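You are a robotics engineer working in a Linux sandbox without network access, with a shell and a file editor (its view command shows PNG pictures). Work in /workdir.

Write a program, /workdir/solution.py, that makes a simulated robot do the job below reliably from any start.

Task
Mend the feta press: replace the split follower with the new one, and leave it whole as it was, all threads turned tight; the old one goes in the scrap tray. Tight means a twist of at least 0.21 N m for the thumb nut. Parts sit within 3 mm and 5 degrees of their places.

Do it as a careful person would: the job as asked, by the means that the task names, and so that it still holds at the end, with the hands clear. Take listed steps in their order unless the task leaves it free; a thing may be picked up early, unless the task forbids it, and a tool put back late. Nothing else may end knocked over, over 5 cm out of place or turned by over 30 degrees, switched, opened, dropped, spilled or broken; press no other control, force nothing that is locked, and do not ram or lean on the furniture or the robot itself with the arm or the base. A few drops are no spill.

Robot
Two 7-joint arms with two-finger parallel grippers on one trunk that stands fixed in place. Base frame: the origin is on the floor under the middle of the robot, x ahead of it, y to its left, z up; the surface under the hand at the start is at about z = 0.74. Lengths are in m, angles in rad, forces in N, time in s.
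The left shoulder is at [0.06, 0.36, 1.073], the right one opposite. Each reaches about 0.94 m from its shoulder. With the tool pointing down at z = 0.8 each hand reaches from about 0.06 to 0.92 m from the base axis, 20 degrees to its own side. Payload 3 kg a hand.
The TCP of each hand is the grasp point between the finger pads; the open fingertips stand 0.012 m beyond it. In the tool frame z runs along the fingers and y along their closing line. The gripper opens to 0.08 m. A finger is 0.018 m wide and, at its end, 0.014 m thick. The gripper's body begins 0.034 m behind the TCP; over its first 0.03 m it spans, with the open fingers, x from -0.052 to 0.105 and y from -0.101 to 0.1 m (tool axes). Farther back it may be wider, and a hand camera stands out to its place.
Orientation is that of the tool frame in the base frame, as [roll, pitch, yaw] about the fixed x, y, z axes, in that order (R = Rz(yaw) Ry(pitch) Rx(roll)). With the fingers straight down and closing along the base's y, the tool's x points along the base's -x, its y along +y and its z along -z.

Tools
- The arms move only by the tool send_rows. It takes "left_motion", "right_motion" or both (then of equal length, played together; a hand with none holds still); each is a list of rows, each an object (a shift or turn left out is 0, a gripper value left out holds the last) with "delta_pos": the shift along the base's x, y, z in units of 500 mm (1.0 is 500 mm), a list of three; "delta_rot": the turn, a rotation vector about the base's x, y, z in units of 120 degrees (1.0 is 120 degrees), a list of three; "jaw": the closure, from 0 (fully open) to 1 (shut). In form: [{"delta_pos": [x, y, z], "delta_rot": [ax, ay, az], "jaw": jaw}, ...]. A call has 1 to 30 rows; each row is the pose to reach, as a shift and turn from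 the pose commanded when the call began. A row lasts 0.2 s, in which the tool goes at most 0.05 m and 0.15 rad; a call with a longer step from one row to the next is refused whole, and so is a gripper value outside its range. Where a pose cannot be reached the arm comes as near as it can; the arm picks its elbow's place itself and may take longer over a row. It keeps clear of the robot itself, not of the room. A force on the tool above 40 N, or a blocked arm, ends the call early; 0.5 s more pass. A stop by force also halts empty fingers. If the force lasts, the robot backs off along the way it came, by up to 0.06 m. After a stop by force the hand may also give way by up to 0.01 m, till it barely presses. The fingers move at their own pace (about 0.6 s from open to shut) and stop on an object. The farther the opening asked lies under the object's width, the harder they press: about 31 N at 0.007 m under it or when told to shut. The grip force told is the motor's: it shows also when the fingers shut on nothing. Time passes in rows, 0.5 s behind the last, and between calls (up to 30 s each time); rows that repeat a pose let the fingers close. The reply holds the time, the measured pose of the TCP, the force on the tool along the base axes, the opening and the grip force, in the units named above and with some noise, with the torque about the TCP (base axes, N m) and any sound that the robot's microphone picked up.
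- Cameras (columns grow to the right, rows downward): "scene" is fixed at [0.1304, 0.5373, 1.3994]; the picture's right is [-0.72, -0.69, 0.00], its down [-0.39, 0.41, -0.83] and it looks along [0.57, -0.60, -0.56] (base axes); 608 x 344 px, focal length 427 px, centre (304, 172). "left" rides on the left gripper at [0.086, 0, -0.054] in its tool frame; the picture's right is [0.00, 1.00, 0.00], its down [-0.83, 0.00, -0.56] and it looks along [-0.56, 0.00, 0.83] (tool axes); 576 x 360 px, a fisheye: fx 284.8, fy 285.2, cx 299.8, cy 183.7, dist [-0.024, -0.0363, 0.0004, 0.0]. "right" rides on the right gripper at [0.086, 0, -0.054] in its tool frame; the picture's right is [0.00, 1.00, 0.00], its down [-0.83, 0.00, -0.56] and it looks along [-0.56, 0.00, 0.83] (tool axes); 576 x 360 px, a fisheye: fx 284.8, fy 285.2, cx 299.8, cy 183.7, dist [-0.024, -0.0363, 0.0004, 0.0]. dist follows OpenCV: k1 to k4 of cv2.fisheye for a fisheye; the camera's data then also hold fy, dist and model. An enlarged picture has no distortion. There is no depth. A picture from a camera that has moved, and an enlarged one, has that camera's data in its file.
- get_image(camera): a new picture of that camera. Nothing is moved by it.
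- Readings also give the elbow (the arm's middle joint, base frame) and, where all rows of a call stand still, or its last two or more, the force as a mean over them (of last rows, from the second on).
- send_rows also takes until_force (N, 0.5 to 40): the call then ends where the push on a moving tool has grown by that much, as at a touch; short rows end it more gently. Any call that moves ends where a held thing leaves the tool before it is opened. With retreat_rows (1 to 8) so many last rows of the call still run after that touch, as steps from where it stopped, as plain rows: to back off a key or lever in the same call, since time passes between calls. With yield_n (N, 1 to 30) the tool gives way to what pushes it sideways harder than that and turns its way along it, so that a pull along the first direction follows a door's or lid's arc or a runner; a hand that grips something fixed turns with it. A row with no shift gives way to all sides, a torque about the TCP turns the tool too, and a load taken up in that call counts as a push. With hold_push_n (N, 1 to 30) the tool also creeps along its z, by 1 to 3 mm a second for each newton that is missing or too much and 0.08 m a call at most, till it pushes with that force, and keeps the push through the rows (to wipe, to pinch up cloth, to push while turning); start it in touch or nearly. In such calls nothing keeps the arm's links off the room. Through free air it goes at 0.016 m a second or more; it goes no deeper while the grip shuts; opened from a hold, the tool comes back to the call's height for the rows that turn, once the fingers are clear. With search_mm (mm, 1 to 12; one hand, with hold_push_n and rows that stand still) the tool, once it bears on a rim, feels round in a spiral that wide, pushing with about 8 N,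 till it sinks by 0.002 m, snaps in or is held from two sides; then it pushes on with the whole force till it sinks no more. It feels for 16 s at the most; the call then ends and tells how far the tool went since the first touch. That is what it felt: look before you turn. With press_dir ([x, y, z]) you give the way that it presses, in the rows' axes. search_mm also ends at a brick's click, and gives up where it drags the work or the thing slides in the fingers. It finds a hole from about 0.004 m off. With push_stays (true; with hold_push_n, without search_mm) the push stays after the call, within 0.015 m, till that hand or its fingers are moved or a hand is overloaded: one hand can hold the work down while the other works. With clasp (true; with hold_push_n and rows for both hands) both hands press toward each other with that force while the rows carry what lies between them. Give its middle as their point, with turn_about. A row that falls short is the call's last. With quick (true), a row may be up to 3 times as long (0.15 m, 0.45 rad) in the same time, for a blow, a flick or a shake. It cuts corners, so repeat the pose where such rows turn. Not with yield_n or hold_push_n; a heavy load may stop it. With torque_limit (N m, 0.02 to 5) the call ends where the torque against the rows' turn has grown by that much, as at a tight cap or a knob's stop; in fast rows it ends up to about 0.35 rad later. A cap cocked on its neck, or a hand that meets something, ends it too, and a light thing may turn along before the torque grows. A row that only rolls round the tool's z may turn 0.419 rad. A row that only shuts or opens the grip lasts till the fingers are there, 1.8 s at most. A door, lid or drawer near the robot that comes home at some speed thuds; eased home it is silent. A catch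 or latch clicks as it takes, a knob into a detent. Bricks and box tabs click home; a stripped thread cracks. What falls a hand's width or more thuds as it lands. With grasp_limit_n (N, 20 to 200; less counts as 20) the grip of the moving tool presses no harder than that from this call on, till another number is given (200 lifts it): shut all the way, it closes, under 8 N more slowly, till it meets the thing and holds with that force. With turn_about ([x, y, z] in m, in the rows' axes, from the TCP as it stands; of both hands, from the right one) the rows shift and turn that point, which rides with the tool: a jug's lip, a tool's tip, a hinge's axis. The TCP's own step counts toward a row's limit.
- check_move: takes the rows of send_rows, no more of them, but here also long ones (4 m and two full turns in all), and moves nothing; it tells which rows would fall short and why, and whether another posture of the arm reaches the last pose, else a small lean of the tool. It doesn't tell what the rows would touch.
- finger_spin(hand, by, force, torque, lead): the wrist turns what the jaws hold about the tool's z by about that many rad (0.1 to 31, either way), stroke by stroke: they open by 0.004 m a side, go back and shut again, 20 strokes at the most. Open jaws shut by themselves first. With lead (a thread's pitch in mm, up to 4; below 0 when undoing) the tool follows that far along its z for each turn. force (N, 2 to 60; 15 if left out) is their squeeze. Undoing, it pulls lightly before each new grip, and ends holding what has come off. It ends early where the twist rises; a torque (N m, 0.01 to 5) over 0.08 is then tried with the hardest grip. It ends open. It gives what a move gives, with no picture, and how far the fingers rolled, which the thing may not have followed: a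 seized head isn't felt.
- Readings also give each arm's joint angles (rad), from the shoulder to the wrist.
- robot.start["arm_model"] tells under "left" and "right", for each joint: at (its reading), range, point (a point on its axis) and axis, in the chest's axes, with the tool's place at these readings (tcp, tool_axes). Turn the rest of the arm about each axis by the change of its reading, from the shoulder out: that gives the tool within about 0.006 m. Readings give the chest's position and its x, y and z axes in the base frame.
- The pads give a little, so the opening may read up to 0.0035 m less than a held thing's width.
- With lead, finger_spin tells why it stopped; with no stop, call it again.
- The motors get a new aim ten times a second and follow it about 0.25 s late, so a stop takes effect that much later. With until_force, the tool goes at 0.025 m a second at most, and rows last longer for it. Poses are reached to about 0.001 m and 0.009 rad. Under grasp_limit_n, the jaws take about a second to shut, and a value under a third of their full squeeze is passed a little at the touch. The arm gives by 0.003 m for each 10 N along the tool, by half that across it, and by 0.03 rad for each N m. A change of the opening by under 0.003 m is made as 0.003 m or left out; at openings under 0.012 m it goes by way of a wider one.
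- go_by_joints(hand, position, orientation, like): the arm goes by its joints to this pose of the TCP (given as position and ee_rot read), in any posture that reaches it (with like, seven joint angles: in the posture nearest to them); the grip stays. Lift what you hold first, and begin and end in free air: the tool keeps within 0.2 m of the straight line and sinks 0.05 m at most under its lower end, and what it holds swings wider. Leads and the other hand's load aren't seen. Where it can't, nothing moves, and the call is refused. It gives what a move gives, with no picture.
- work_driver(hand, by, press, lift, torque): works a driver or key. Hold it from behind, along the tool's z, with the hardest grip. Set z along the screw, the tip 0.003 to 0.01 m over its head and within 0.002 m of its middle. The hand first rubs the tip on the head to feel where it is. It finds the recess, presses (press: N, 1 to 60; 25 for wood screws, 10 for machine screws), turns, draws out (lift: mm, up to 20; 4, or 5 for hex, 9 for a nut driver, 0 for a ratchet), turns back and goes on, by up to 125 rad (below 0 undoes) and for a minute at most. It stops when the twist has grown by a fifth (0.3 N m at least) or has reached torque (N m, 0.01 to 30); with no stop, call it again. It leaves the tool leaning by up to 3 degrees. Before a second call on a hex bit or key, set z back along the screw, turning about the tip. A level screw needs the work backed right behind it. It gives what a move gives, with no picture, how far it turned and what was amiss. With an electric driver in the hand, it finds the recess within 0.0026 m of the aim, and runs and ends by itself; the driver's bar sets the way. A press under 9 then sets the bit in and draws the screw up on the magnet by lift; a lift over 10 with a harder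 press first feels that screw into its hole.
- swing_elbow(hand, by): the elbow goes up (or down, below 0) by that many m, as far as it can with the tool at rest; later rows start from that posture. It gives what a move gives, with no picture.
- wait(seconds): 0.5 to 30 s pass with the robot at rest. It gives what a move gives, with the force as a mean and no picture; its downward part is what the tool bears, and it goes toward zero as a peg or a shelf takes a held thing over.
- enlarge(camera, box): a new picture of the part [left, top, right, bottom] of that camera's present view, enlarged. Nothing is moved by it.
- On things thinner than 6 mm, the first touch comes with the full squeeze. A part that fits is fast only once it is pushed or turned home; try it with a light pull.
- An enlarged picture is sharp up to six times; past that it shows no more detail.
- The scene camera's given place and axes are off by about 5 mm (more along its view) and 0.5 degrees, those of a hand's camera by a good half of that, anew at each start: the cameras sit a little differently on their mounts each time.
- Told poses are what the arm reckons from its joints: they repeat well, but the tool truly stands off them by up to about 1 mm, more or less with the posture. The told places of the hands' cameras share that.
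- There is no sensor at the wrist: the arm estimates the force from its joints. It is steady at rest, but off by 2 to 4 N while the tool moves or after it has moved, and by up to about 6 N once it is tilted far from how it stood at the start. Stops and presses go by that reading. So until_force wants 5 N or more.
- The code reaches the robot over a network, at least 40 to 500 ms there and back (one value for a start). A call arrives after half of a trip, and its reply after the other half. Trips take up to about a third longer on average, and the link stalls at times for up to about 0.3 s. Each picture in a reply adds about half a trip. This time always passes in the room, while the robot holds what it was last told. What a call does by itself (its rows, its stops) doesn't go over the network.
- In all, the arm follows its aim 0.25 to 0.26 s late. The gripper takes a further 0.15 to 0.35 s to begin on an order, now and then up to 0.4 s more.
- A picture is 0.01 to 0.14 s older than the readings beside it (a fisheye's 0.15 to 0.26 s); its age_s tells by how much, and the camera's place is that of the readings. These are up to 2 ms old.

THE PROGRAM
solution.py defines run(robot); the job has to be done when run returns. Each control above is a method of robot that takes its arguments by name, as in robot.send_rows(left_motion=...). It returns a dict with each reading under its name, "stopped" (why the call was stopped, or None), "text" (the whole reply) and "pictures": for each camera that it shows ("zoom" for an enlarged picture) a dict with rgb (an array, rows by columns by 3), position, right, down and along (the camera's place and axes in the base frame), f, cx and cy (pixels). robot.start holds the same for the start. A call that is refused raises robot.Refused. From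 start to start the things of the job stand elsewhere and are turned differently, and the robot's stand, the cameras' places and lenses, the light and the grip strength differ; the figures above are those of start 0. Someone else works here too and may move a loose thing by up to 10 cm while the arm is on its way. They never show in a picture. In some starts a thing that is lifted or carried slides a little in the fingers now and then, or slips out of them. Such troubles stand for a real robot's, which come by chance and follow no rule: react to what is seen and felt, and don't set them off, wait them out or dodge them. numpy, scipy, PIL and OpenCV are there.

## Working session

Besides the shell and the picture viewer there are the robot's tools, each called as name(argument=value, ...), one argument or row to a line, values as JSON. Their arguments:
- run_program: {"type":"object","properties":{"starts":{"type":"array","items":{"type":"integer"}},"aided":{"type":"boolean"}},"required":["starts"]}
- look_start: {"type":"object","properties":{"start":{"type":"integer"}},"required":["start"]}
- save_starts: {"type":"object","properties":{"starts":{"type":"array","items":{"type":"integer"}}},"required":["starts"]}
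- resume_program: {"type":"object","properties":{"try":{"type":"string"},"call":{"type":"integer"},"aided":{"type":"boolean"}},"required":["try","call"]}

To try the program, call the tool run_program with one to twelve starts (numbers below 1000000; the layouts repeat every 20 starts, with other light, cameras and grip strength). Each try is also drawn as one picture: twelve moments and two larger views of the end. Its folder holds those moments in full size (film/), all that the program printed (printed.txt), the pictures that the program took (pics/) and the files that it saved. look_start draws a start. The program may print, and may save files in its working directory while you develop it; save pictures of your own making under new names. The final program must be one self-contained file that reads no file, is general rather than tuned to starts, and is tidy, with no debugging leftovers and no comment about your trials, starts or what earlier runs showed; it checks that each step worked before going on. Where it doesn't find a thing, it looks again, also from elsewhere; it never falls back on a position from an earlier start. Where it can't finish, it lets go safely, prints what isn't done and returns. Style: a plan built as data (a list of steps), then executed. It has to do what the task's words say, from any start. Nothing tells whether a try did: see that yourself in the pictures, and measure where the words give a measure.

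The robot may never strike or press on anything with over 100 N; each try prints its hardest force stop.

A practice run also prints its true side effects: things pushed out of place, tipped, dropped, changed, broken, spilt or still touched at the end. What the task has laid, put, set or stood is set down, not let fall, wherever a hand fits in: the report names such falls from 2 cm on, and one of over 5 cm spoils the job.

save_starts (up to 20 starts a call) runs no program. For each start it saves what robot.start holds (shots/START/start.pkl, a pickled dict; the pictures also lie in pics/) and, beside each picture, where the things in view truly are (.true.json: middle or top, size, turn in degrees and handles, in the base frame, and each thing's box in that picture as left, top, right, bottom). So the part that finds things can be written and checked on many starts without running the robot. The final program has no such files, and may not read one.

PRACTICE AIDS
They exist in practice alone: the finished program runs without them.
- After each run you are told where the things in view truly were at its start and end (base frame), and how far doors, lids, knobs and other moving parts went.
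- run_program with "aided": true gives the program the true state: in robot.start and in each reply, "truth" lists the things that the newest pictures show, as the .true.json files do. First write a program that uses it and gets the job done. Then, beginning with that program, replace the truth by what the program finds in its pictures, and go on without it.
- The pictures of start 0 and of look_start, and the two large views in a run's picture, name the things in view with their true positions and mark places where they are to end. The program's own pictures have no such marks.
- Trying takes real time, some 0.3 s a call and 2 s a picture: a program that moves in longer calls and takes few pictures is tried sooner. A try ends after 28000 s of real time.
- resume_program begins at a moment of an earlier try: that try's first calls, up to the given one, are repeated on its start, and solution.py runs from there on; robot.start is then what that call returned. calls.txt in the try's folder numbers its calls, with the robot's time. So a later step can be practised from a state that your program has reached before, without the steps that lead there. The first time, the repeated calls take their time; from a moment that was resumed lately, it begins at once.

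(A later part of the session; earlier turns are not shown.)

```bash
cd /workdir && cat src/d_vision.py src/e_arm.py
```

```text
# ---------------------------------------------------------------- seeing

@dataclass
class Fit:
    """support: the share of the outline that lies on edges. all_round: the same, in its worst direction."""
    pose: Pose
    support: float = 0.0
    all_round: float = 0.0

    def score(self):
        return self.support + self.all_round


def all_round(scores, normals):
    """The mean score of those outline points that face the way in which the scores are worst."""
    angles = np.arange(8) * np.pi / 8
    facing = (normals @ [np.cos(angles), np.sin(angles)]) ** 8
    return (scores @ facing / (facing.sum(0) + 0.02 * len(normals))).min(-1)


class View:
    """A picture with its camera; mount is the camera's shift and turn from where it is said to be."""

    def __init__(self, picture, mount=np.zeros(6)):
        self.picture = picture
        said = Pose(np.array(picture["position"]), np.array([picture[k] for k in ("right", "down", "along")]).T)
        self.camera = said * Pose(mount[:3], spin(mount[3:]))
        self.eye = self.camera.p
        self.slopes = {}

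    def project(self, points):
        lens = self.picture
        x, y, z = np.moveaxis((points - self.eye) @ self.camera.R, -1, 0)
        if lens.get("model") == "fisheye":
            off_axis = np.maximum(np.hypot(x, y), 1e-9)
            angle = np.minimum(np.arctan2(off_axis, z), 1.4)
            scale = angle * (1 + np.polyval([*lens["dist"][::-1], 0], angle * angle)) / off_axis
        else:
            scale = 1 / np.maximum(z, 1e-3)
        return np.stack([lens["cx"] + lens["f"] * x * scale, lens["cy"] + lens.get("fy", lens["f"]) * y * scale], -1)

    def pixel_size(self, point):
        own = self.camera.inverse()(point)
        return (np.linalg.norm(own) if self.picture.get("model") == "fisheye" else own[2]) / self.picture["f"]

    def inside(self, pixels, margin=3):
        height, width = self.picture["rgb"].shape[:2]
        return np.all((pixels > margin) & (pixels < [width - 1 - margin, height - 1 - margin]), -1)

    def edge_field(self, blur):
        """Per pixel: the colour gradient's structure tensor as (trace, xx - yy, 2 xy)."""
        blur = round(float(blur), 1)
        if blur not in self.slopes:
            lab = cv2.cvtColor(self.picture["rgb"].astype(np.float32) / 255, cv2.COLOR_RGB2Lab)
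            lab = cv2.GaussianBlur(lab * np.float32([1.0, 1.5, 1.5]), (0, 0), blur)
            gx, gy = (cv2.Sobel(lab, cv2.CV_32F, i, 1 - i, scale=np.hypot(blur, 1.2) / 8) for i in (1, 0))
            xx, yy, xy = (gx * gx).sum(2), (gy * gy).sum(2), (gx * gy).sum(2)
            self.slopes[blur] = np.dstack([xx + yy, xx - yy, 2 * xy])
        return self.slopes[blur]

    def sample(self, blur, pixels, normals):
        """Squared edge strength at the pixels: in all, and its excess along the normals over that across."""
        pixels = pixels.astype(np.float32)
        values = cv2.remap(self.edge_field(blur), pixels[..., 0], pixels[..., 1], cv2.INTER_LINEAR)
        nx, ny = normals[..., 0], normals[..., 1]
        return values[..., 0], values[..., 1] * (nx * nx - ny * ny) + values[..., 2] * 2 * nx * ny

    def warmth(self, shape, pose):
        """How much redder than blue the picture is within the shape's first solid."""
        solid = shape.solids[0]
        across = np.linspace(-0.6, 0.6, 5) * np.min(solid.half)
        pixels = self.project(pose(grid(across, across, np.linspace(solid.z0, solid.z1, 5)[1:-1])))
        colours = cv2.remap(self.picture["rgb"], pixels[None].astype(np.float32), None, cv2.INTER_NEAREST)[0] + 1.0
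        return np.median((colours[:, 0] - colours[:, 2]) / colours.sum(1))

    def trace(self, points, tangents):
        pixels = self.project(points)
        along = self.project(points + 0.1 * MM * tangents) - pixels
        along /= np.maximum(np.linalg.norm(along, axis=-1, keepdims=True), 1e-9)
        return pixels, along[..., ::-1] * [1, -1]

    def search(self, shape, guesses, reach, grain, screens=(), axes=np.eye(3)[:2], keep=3):
        """The best matches of the outline on a grid that reaches so far round each guess, along two axes."""
        reach = np.broadcast_to(reach, 2)
        cells = np.ceil(reach / 0.03).astype(int)
        halves = reach / cells
        shifts = grid(*(np.linspace(-half, half, 2 * int(np.ceil(half / grain)) + 1) for half in halves)) @ axes
        middles = grid(*((2 * np.arange(n) + 1 - n) * half for n, half in zip(cells, halves))) @ axes
        blur = max(1.0, round(0.6 * grain / self.pixel_size(guesses[0].p)))
        found = []
        for guess in guesses:
            whole = len(shape.outline(guess, self.eye, coarse=2.5)[0])
            for middle in middles:
                pose = guess.shifted(middle)
                points, tangents = shape.outline(pose, self.eye, screens, coarse=2.5)
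                pixels, normals = self.trace(points, tangents)
                if self.inside(pixels).sum() < 0.25 * whole:
                    continue
                energy, excess = self.sample(blur, self.project(points + shifts[:, None]), normals)
                scores = excess / (energy + 4.0)
                match = (scores.mean(1) + all_round(scores, normals)) * min(1.0, len(points) / (0.7 * whole))
                found.append((match.max(), pose.shifted(shifts[match.argmax()])))
        return [pose for _, pose in sorted(found, key=lambda item: -item[0])[:keep]]

    def refine(self, shape, pose, freedom, slack, screens=(), axes=np.eye(3)):
        """Draw the outline onto the nearest edges. freedom: how far shifts and turns along axes may go."""
        freedom = np.array(freedom, float)
        free = freedom > 0
        blur = 1.0 if self.picture.get("model") == "fisheye" else 1.5
        first = max(2.5, slack / self.pixel_size(pose.p))
        moved = np.zeros(free.sum())
        for reach in [*np.geomspace(first, 2.5, 5), 2.5]:
            points, tangents = shape.outline(pose, self.eye, screens)
            pixels, normals = self.trace(points, tangents)
            seen = self.inside(pixels)
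            if seen.sum() < max(12, 0.4 * len(seen)):
                return Fit(pose)
            points, pixels, normals = points[seen], pixels[seen], normals[seen]
            offsets = np.linspace(-reach - 1, reach + 1, 8 * int(reach) + 9)
            energy, excess = self.sample(blur, pixels[:, None] + offsets[:, None] * normals[:, None], normals[:, None])
            strength = np.sqrt(np.maximum(excess, 0))
            peaks = np.zeros(strength.shape)
            peaks[:, 1:-1] = (strength[:, 1:-1] >= strength[:, :-2]) & (strength[:, 1:-1] > strength[:, 2:])
            clear = peaks * np.maximum(excess, 0) / (energy + 2.0)
            best = (clear * strength ** 0.3 * np.exp(-0.5 * (offsets / reach) ** 2)).argmax(1)
            miss, trust = offsets[best], clear[np.arange(len(best)), best]
            moves = [np.tile(a, (len(points), 1)) for a in axes] + [np.cross(a, points - pose.p) for a in axes]
            slope = np.stack([((self.project(points + 1e-4 * m) - pixels) * normals).sum(1) / 1e-4
                              for m, used in zip(moves, free) if used], 1)
            stiff, step = 1 / freedom[free] ** 2, np.zeros(free.sum())
            for _ in range(5):
                weight = 0.1 * trust / (1 + ((miss - slope @ step) / (0.45 * reach)) ** 2) ** 2
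                step = np.linalg.solve(slope.T @ (weight[:, None] * slope) + np.diag(stiff),
                                       slope.T @ (weight * miss) - stiff * moved)
            moved += step
            change = np.zeros(6)
            change[free] = step
            pose = Pose(pose.p + change[:3] @ axes, spin(change[3:] @ axes) @ pose.R)
        on_edge = trust * (np.abs(miss - slope @ step) < 2.5)
        in_sight = len(points) / len(shape.outline(pose, self.eye)[0])
        return Fit(pose, on_edge.mean(), all_round(on_edge, normals) * min(1.0, in_sight / 0.7))


# ---------------------------------------------------------------- moving

FULL_OPENING = 0.08
FINGERTIP = 0.012
REACH = 0.765
ACROSS = 0.45


def down(yaw=0.0, lean=0.0):
    """The tool pointing down. At yaw 0 its camera is on the robot's side; a lean raises the camera."""
    return turn(yaw) @ np.diag([-1.0, 1.0, -1.0]) @ spin([0, lean, 0])


def heading(tool):
    return wrap(tool.yaw + np.pi)


def hand_shape(opening):
    """Fingers and palm in the tool's frame, as they stand in the camera's way."""
    half = opening / 2 / MM
    return Shape([box(20, 16, -10, 12.5, y=side * (half + 7.5)) for side in (1, -1)]
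                 + [box(24, 30, -40, -10, y=side * (half + 16)) for side in (1, -1)]
                 + [box(66, 202, -64, -34)])


def hand_points(opening):
    """Points on the fingers, the palm and the wrist, in the tool's frame."""
    half = opening / 2 / MM
    finger = np.vstack([grid([-9, 0, 9], half + np.array([0, 7, 14]), [12]),
                        grid([-11, 0, 11], half + np.array([8, 18, 28]), [-12])])
    return MM * np.vstack([finger, finger * [1, -1, 1],
                           grid(np.linspace(-33, 33, 9), np.linspace(-101, 101, 26), [-34, -64]),
                           grid(np.linspace(-52, 105, 21), np.linspace(-30, 30, 8), [-34, -64]),
                           grid(np.linspace(-55, 55, 8), np.linspace(-55, 55, 8), [-110, -160])])


class Arm:
    """One arm with its camera.

    aim: the pose last commanded. grip: the held thing's pose in the tool. strained: its posture has hindered it.
    """

    def __init__(self, robot, hand):
        self.robot, self.hand, self.reply = robot, hand, robot.start
        self.side = 1 if hand == "left" else -1
        model = robot.start["arm_model"][hand]
        self.shoulder = np.array(model["point"][0])
        self.wrist_middle = np.mean(model["range"][6])
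        self.aim = self.tool
        self.lens = robot.start["pictures"][hand]
        self.camera = self.tool.inverse() * View(self.lens).camera
        self.mount = np.zeros(6)
        self.held = self.grip = None
        self.strained = False

    def read(self, name):
        return np.array(self.reply[f"{self.hand}_{name}"])

    @property
    def tool(self):
        return Pose(self.read("position"), Rotation.from_euler("xyz", self.read("ee_rot")).as_matrix())

    @property
    def opening(self):
        return float(self.read("grip_width"))

    @property
    def yaw(self):
        return heading(self.aim)

    @property
    def middle_yaw(self):
        """The yaw at which the wrist joint stands in the middle of its range."""
        return self.yaw + self.side * (self.wrist_middle - self.read("joint angles")[6])

    def stretch(self, point):
        """How far the arm has to reach for the point; a way across the trunk to the other arm counts for more."""
        return gap(self.shoulder, point) + 5 * max(0.0, -self.side * point[1] - ACROSS * point[0])

    def within_reach(self, point):
        """The point, drawn away from the trunk and the other arm, and toward the shoulder if it lies too far out."""
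        x = max(point[0], 0.28)
        point = np.array([x, self.side * max(self.side * point[1], -ACROSS * x), point[2]])
        out = at_height(point - self.shoulder, 0)
        return point - out * max(0.0, 1 - REACH / np.linalg.norm(out))

    def send(self, steps, opening=None, **options):
        """One call: first the fingers, then the (shift, turn) steps from the aim. Returns why it fell short."""
        rows = [] if opening is None else [{"jaw": float(np.clip(1 - opening / FULL_OPENING, 0, 1))}]
        rows += [{"delta_pos": (shift / 0.5).tolist(), "delta_rot": (swing / np.radians(120)).tolist()}
                 for shift, swing in steps]
        self.reply = self.robot.send_rows(**{f"{self.hand}_motion": rows}, **options)
        if steps:
            self.aim = Pose(self.aim.p + steps[-1][0], spin(steps[-1][1]) @ self.aim.R)
        stopped = self.reply["stopped"]
        if not stopped and np.linalg.norm(self.tool.p - self.aim.p) > 8 * MM:
            stopped, self.strained = "the hand fell short of its aim", True
        if stopped:
            self.aim = self.tool
        self.feel_load()
        return stopped

    def feel_load(self):
        """Note it if the held thing is gone."""
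        if self.held and self.opening < 8 * MM:
            thing, self.held = self.held, None
            thing.pose, thing.astray, thing.fell = self.tool * self.grip, True, True
            raise Trouble(f"the {thing.name} has slipped from the {self.hand} hand")

    def go(self, target, opening=None, step=0.04, **options):
        """Move straight to the target, turning the way that the wrist joint allows."""
        start = self.aim
        change = target.R @ start.R.T
        twist = np.arctan2(change[1, 0] - change[0, 1], change[0, 0] + change[1, 1])
        spare = self.middle_yaw - self.yaw
        twist = spare + wrap(twist - spare)
        shift, swing = target.p - start.p, rotvec(change @ turn(-twist))
        count = int(np.ceil(max(1, np.linalg.norm(shift) / step, (abs(twist) + np.linalg.norm(swing)) / 0.14)))
        path = [Pose(start.p + share * shift, spin(share * swing) @ turn(share * twist) @ start.R)
                for share in np.arange(1, count + 1) / count]
        for first in range(0, count, 22):
            steps = [(pose.p - self.aim.p, rotvec(pose.R @ self.aim.R.T)) for pose in path[first:first + 22]]
            steps += steps[-1:] * (first + 22 >= count)
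            stopped = self.send(steps, None if first else opening, **options)
            if stopped:
                return stopped
        if np.linalg.norm(self.tool.p - self.aim.p) > 2 * MM:
            self.aim = self.tool
        return None

    def move(self, target, opening=None, **options):
        """As go, where nothing ought to be met."""
        stopped = self.go(target, opening, **options)
        if stopped:
            raise Trouble(f"the {self.hand} hand was stopped: {stopped}")

    def unwind(self, target):
        """Go to the target by the joints, into a posture like that at the start."""
        self.reply = self.robot.go_by_joints(hand=self.hand, position=target.p.tolist(),
                                             orientation=Rotation.from_matrix(target.R).as_euler("xyz").tolist(),
                                             like=list(self.robot.start[f"{self.hand}_joint angles"]))
        self.aim, self.strained = self.tool, False
        self.feel_load()

    def rise(self, by, **options):
        self.move(self.aim.shifted(by * UP), **options)

    def settle(self, target, tolerance=0.4 * MM):
        """Move to the target and trim away what the joints' readings show to be left."""
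        for _ in range(3):
            self.move(target)
            miss, skew = self.tool.p - target.p, rotvec(self.tool.R @ target.R.T)
            if np.hypot(*miss[:2]) < tolerance and np.linalg.norm(skew) < 0.012:
                return
            self.aim = Pose(target.p + 0.7 * miss, spin(0.7 * skew) @ target.R)
        self.aim = target

    def roll(self, by, rise=0.0, opening=None, rate=0.4, **options):
        """Turn about the tool's own axis, anticlockwise as seen from above."""
        count = int(np.ceil(abs(by) / rate)) or 1
        axis = -self.aim.R[:, 2]
        return self.send([(share * rise * axis, share * by * axis) for share in np.arange(1, count + 1) / count],
                         opening, **options)

    def fingers(self, opening, **options):
        self.send([], opening, **options)

    def pause(self):
        self.reply = self.robot.wait(seconds=0.5)
        self.feel_load()

    def steady(self, name):
        """The upright part of the force or the torque, with the arm at rest."""
        readings = []
        for _ in range(3):
            self.pause()
            readings.append(self.read(name)[2])
        return float(np.mean(readings))

    def look(self):
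        return View(self.robot.get_image(camera=self.hand)["pictures"][self.hand], self.mount)

    def look_closely(self, points, margin):
        """An enlarged view of the points and so much round them, or None if they are out of sight."""
        camera = self.tool * self.camera
        axes = dict(zip(("right", "down", "along"), camera.R.T))
        wide = View({**self.lens, "position": camera.p, **axes}, self.mount)
        pixels, border = wide.project(points), margin / wide.pixel_size(points.mean(0))
        low, high = pixels.min(0) - border, pixels.max(0) + border
        middle, half = (low + high) / 2, max(40, (high - low).max() / 2)
        size = wide.picture["rgb"].shape[1::-1]
        low, high = np.maximum(middle - half, 0), np.minimum(middle + half, size)
        if (high - low).min() < 40:
            return None
        reply = self.robot.enlarge(camera=self.hand, box=[int(edge) for edge in (*low, *high)])
        return View(reply["pictures"]["zoom"], self.mount)

    def calibrate(self, views, points, height):
        """Correct the camera's mount from views of one point of known height, seen at these places."""
        rows, misses = [], []
        for view, point in zip(views, points):
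            ray = (point - view.eye) / np.linalg.norm(point - view.eye)
            weight = (np.eye(3) - np.outer(ray, ray)) / (0.25 * MM) + np.outer(ray, ray) / MM
            swing = np.cross(np.eye(3), view.camera.inverse()(point)).T
            rows.append(weight @ np.c_[view.camera.R, view.camera.R @ swing, -np.eye(3)])
            misses.append(-weight @ point)
        prior = np.diag([1 / 0.003] * 3 + [1 / 0.005] * 3 + [0, 0, 1 / 0.0003])
        matrix = np.vstack([*rows, prior])
        wanted = np.concatenate([*misses, prior @ np.r_[-self.mount, 0, 0, height]])
        solution = np.linalg.lstsq(matrix, wanted, rcond=None)[0]
        if np.abs(matrix @ solution - wanted).max() > 8:
            raise Trouble(f"the {self.hand} camera's views do not agree")
        self.mount = self.mount + solution[:6]
        return solution[6:]
```

```bash
cd /workdir && cat src/f_scene.py
```

```text
# ---------------------------------------------------------------- what is known of the things

TABLE = 0.74
SIDES = {"left": 1, "right": -1}
PLATE = 20 * MM
THREAD_LENGTH = 7 * MM
TOPPLED = 0.3
GOOD_FIT = 0.5
ROUND_FIT = 0.28
SURE_SCORE = 1.0
FLAT = [0.02, 0.02, 0, 0, 0, 0.2]
FREE = [0.01, 0.01, 0.004, 0.04, 0.04, 0.1]
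FALLEN = [0.02, 0.02, 0.001, 0.04, 0.04, 0.3]
TUMBLED = [0.02, 0.02, 0.02, 0.3, 0.3, 0.3]
IN_HAND = [0.006, 0.002, 0.006, 0.01, 0.1, 0.02]


@dataclass(eq=False)
class Thing:
    """One thing of the job.

    seat: its place on the press's base. berth: how far to the press's left it is set aside.
    astray: it may lie anywhere and any way up. fell: it has slipped from the hand and not been taken up again.
    warmth: its colour when it was last measured.
    summit: for a nut, how high over its seat it was seen before it was screwed down.
    """
    name: str
    kind: Kind
    seat: np.ndarray = None
    seated: bool = False
    berth: float = 0.0
    pose: Pose = None
    astray: bool = False
    fell: bool = False
    warmth: float = None
    summit: float = 0.0

    @property
    def middle(self):
        return self.pose(self.kind.height / 2 * UP)

    @property
    def tumbled(self):
        """It is large enough to lie propped on other things, at any height and tilt."""
        return self.astray and not self.kind.small


class Scene:
    def __init__(self):
        def part(name, kind, y, z, **more):
            return Thing(name, kind, np.array([0.0, y, z]) * MM, **{"seated": True, **more})

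        self.board, self.base, self.tray = Thing("board", BOARD), Thing("press", BASE), Thing("scrap tray", TRAY)
        self.hoop = part("hoop", HOOP, 0, 20)
        self.studs = {name: part(f"{name} stud", STUD, side * STUD_SPAN, 158) for name, side in SIDES.items()}
        parts = [part("split follower", FOLLOWER, 0, 20, berth=0.3),
                 part("new follower", FOLLOWER, 0, 20, berth=-0.3, seated=False),
                 part("crossbar", BAR, 0, 110)]
        for name, side in SIDES.items():
            parts += [part(f"{name} spacer", SPACER, side * STUD_SPAN, 126, berth=side * 0.16),
                      part(f"{name} nut", NUT, side * STUD_SPAN, 146, berth=side * 0.24)]
        self.parts = {thing.name: thing for thing in parts}

    @property
    def assembled(self):
        return [thing for thing in (self.hoop, *self.parts.values()) if thing.seated]

    @property
    def top(self):
        """The height that a hand or its load must clear to pass over the press."""
        return TABLE + BOARD.height + BASE.height + NUT.height

    def seat_of(self, thing):
        return self.base.pose * Pose(thing.seat)

    def landing_of(self, thing):
        """Where the part comes to rest on the press: a follower in the hoop, a nut at the top of its thread."""
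        if thing.kind is FOLLOWER:
            return self.hoop.pose
        return self.seat_of(thing).shifted(THREAD_LENGTH * (thing.kind is NUT) * UP)

    def sits(self, thing):
        """Does the part stand straight in its place on the press?"""
        miss = thing.pose.p - self.landing_of(thing).p
        return np.hypot(*miss[:2]) < 6 * MM and miss[2] < 2.5 * MM and thing.pose.tilt < 0.12

    def put(self, thing, pose):
        """Note where a thing is; the press and what sits on it go together."""
        if thing.seated and thing.kind in (STUD, NUT, SPACER) and gap(pose.p, self.seat_of(thing).p) > 3 * MM:
            self.put(self.base, self.base.pose.shifted(at_height(pose.p - self.seat_of(thing).p, 0)))
        if thing is self.base:
            pose = Pose(pose.p, turn(wrap(pose.yaw, np.pi)))
            for part in (*self.assembled, *self.studs.values()):
                height = pose(part.seat)[2] if part.pose is None else part.pose.p[2]
                part.pose = Pose(at_height(pose(part.seat), height), pose.R)
        thing.pose = pose

    def shape_of(self, thing):
        if thing is not self.base:
            return thing.kind.shape
        solids = [solid for part in self.assembled for solid in part.kind.shape.solids_at(part.seat)]
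        return replace(BASE.shape, solids=BASE.shape.solids + solids)

    def others(self, thing):
        """Everything of known place that stands above the board, but for this thing."""
        own = [thing, *(self.assembled if thing is self.base else ())]
        return [other for other in (self.base, self.hoop, self.tray, *self.parts.values())
                if other.pose is not None and other not in own]

    def screens(self, arm, thing):
        if arm.held:
            arm.held.pose = arm.tool * arm.grip
        return [(hand_shape(arm.opening), arm.tool)] + [
            (other.kind.shape, other.pose) for other in self.others(thing) if other is not self.tray]

    def clearance(self, points, thing):
        return min(solid.clearance(other.pose.inverse()(points))
                   for other in (self.board, *self.others(thing)) for solid in other.kind.shape.solids)

    def possible(self, thing, pose):
        """Could the thing lie so? It cannot reach into the table or another thing, nor lie flat in the hoop."""
        points = pose(thing.kind.shape.points)
        hollow = [self.tray] + [self.hoop] * (pose.tilt < 1.0)
        return points[:, 2].min() > TABLE - 0.012 and not any(
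            solid.swallows(other.pose.inverse()(points), 6 * MM)
            for other in self.others(thing) if other not in hollow for solid in other.kind.shape.solids)

    def could_be(self, thing, view, fit):
        """Is this match good enough, in outline, colour and place, to be the thing lying somewhere unknown?"""
        return (fit.all_round > ROUND_FIT and (thing.kind.small or self.possible(thing, fit.pose))
                and (thing.warmth is None or abs(view.warmth(thing.kind.shape, fit.pose) - thing.warmth) < 0.11))

    def floor(self, point, thing):
        """The height on which a loose thing rests at this point."""
        if thing is self.board:
            return TABLE
        for ground, thickness in ((self.base, PLATE), (self.tray, 4 * MM), (self.board, BOARD.height)):
            if ground.pose is not None and ground is not thing and (ground is self.board or thing.seat is not None):
                if ground.kind.shape.solids[0].outside(ground.pose.inverse()(point[None]))[0] < 0:
                    return ground.pose.p[2] + thickness
        return TABLE

    def grounded(self, thing, pose, eye):
        """The pose slid along the line of sight until the thing stands on something."""
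        ray = pose(thing.kind.height / 2 * UP) - eye
        lowest = pose.p[2] - thing.kind.shape.depth(pose.R)
        return pose.shifted(ray * (self.floor(pose.p, thing) - lowest) / ray[2])

    def perches(self, thing):
        """Places on the press where a fallen thing may lie: the middle of each, and how far it reaches."""
        levels = [(PLATE, 0.09)] * thing.astray + [(PLATE + HOOP.height, 0.06), (BASE.height, 0.03)] * thing.tumbled
        return [(self.base.pose(level * UP), span) for level, span in levels]

    def seek(self, arm, thing, centre, reach, yaw=0.0, spread=np.pi):
        """Search a wide picture round the centre, and check the likely places in an enlarged one."""
        view, kind = arm.look(), thing.kind
        shape, screens = self.shape_of(thing), self.screens(arm, thing)
        size = max(np.max(solid.half) for solid in shape.solids)
        spread = min(spread, kind.period / 2)
        yaws = yaw + np.linspace(-spread, spread, 2 * int(np.ceil(spread * size / (2.5 * kind.grain))) + 1)
        rotations = [turn(angle) for angle in yaws] + kind.attitudes() * thing.astray
        grounds = [(at_height(centre, TABLE + BOARD.height / 2), reach)] + self.perches(thing)
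        poses = [pose for ground, span in grounds
                 for pose in view.search(shape, [kind.resting(ground, rotation) for rotation in rotations], span,
                                         kind.grain, screens, keep=6 + 30 * thing.astray)]
        if thing.tumbled:
            fits = [view.refine(shape, pose, TUMBLED, 2 * kind.grain, screens) for pose in poses]
        else:
            fits = [view.refine(shape, self.grounded(thing, pose, view.eye), FLAT, 1.5 * kind.grain, screens)
                    for pose in poses]
        tried = [other.pose.p for other in self.others(thing) if thing.name in self.parts and other.name in self.parts]
        for fit in sorted(fits, key=Fit.score, reverse=True):
            likely = self.could_be(thing, view, fit) if thing.astray else fit.support > GOOD_FIT
            if likely and all(gap(fit.pose.p, point) > 0.02 for point in tried):
                tried.append(fit.pose.p)
                if (self.identify if thing.astray else self.gauge)(arm, thing, fit.pose):
                    return True
        return False

    def measure(self, arm, thing, guesses, freedom, reach, axes=np.eye(3), plane=(0, 1)):
        """Fit the thing in an enlarged picture, within reach of the guesses. Returns view and fit, or None."""
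        shape, screens = self.shape_of(thing), self.screens(arm, thing)
        view = arm.look_closely(shape.outline(guesses[0], arm.tool(arm.camera.p), coarse=2.5)[0], reach + 2 * MM)
        if view is None:
            return None
        grain = min(0.7 * shape.step, 2 * MM)
        likely = view.search(shape, guesses, reach, grain, screens, axes[list(plane)], keep=2 + len(guesses) // 2)
        fits = [view.refine(shape, pose, freedom, 2 * grain, screens, axes) for pose in likely]
        fit = max(fits, key=Fit.score, default=None)
        return (view, fit) if fit and fit.support > GOOD_FIT else None

    def gauge(self, arm, thing, guess=None, reach=0.012):
        """Measure a standing thing near where it is thought to be, and note its pose."""
        guess = guess or thing.pose
        level = guess.R if guess.tilt > (0.06 if thing.tumbled else TOPPLED) else turn(guess.yaw)
        sways = [0.04 * UP] * (thing.kind.period > 0) + [np.array([0.07, 0, 0])] * (thing.kind is BAR)
        guesses = [Pose(guess.p, level @ spin(sway)) for sway in (0 * UP, *sways, *(-sway for sway in sways))]
        loose = thing.name in self.parts and not (thing.seated and thing.kind is FOLLOWER)
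        seen = self.measure(arm, thing, guesses, FREE if loose else FLAT, reach)
        if seen is None:
            return False
        self.put(thing, seen[1].pose)
        if loose and not thing.astray:
            thing.warmth = seen[0].warmth(thing.kind.shape, thing.pose)
        return True

    def identify(self, arm, thing, guess):
        """Measure a fallen thing, whichever way up it may lie, and note its pose."""
        kind, middle = thing.kind, guess(thing.kind.height / 2 * UP)
        ground = at_height(middle, self.floor(middle, thing))
        guesses = [kind.resting(ground, rotation) for rotation in (turn(guess.yaw), *kind.attitudes())]
        seen = self.measure(arm, thing, *((guesses, FALLEN) if kind.small else ([guess], TUMBLED)), 0.015)
        if seen is None or not self.could_be(thing, *seen) or not (kind.small or seen[1].score() > SURE_SCORE):
            return False
        self.put(thing, seen[1].pose)
        return True

    def gauge_held(self, arm):
        """Measure how the held thing sits between the fingers."""
        tool = arm.tool
        for leans, reach in (([0], 0.004), ([0, -0.1, 0.1, -0.2, 0.2, -0.35, 0.35], 0.015)):
            guesses = [tool * Pose(np.zeros(3), spin([0, lean, 0])) * arm.grip for lean in leans]
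            seen = self.measure(arm, arm.held, guesses, IN_HAND, reach, tool.R.T, (0, 2))
            if seen:
                arm.held.pose, arm.grip = seen[1].pose, tool.inverse() * seen[1].pose
                arm.held.warmth = arm.held.warmth or seen[0].warmth(arm.held.kind.shape, seen[1].pose)
                return True
        return False
```

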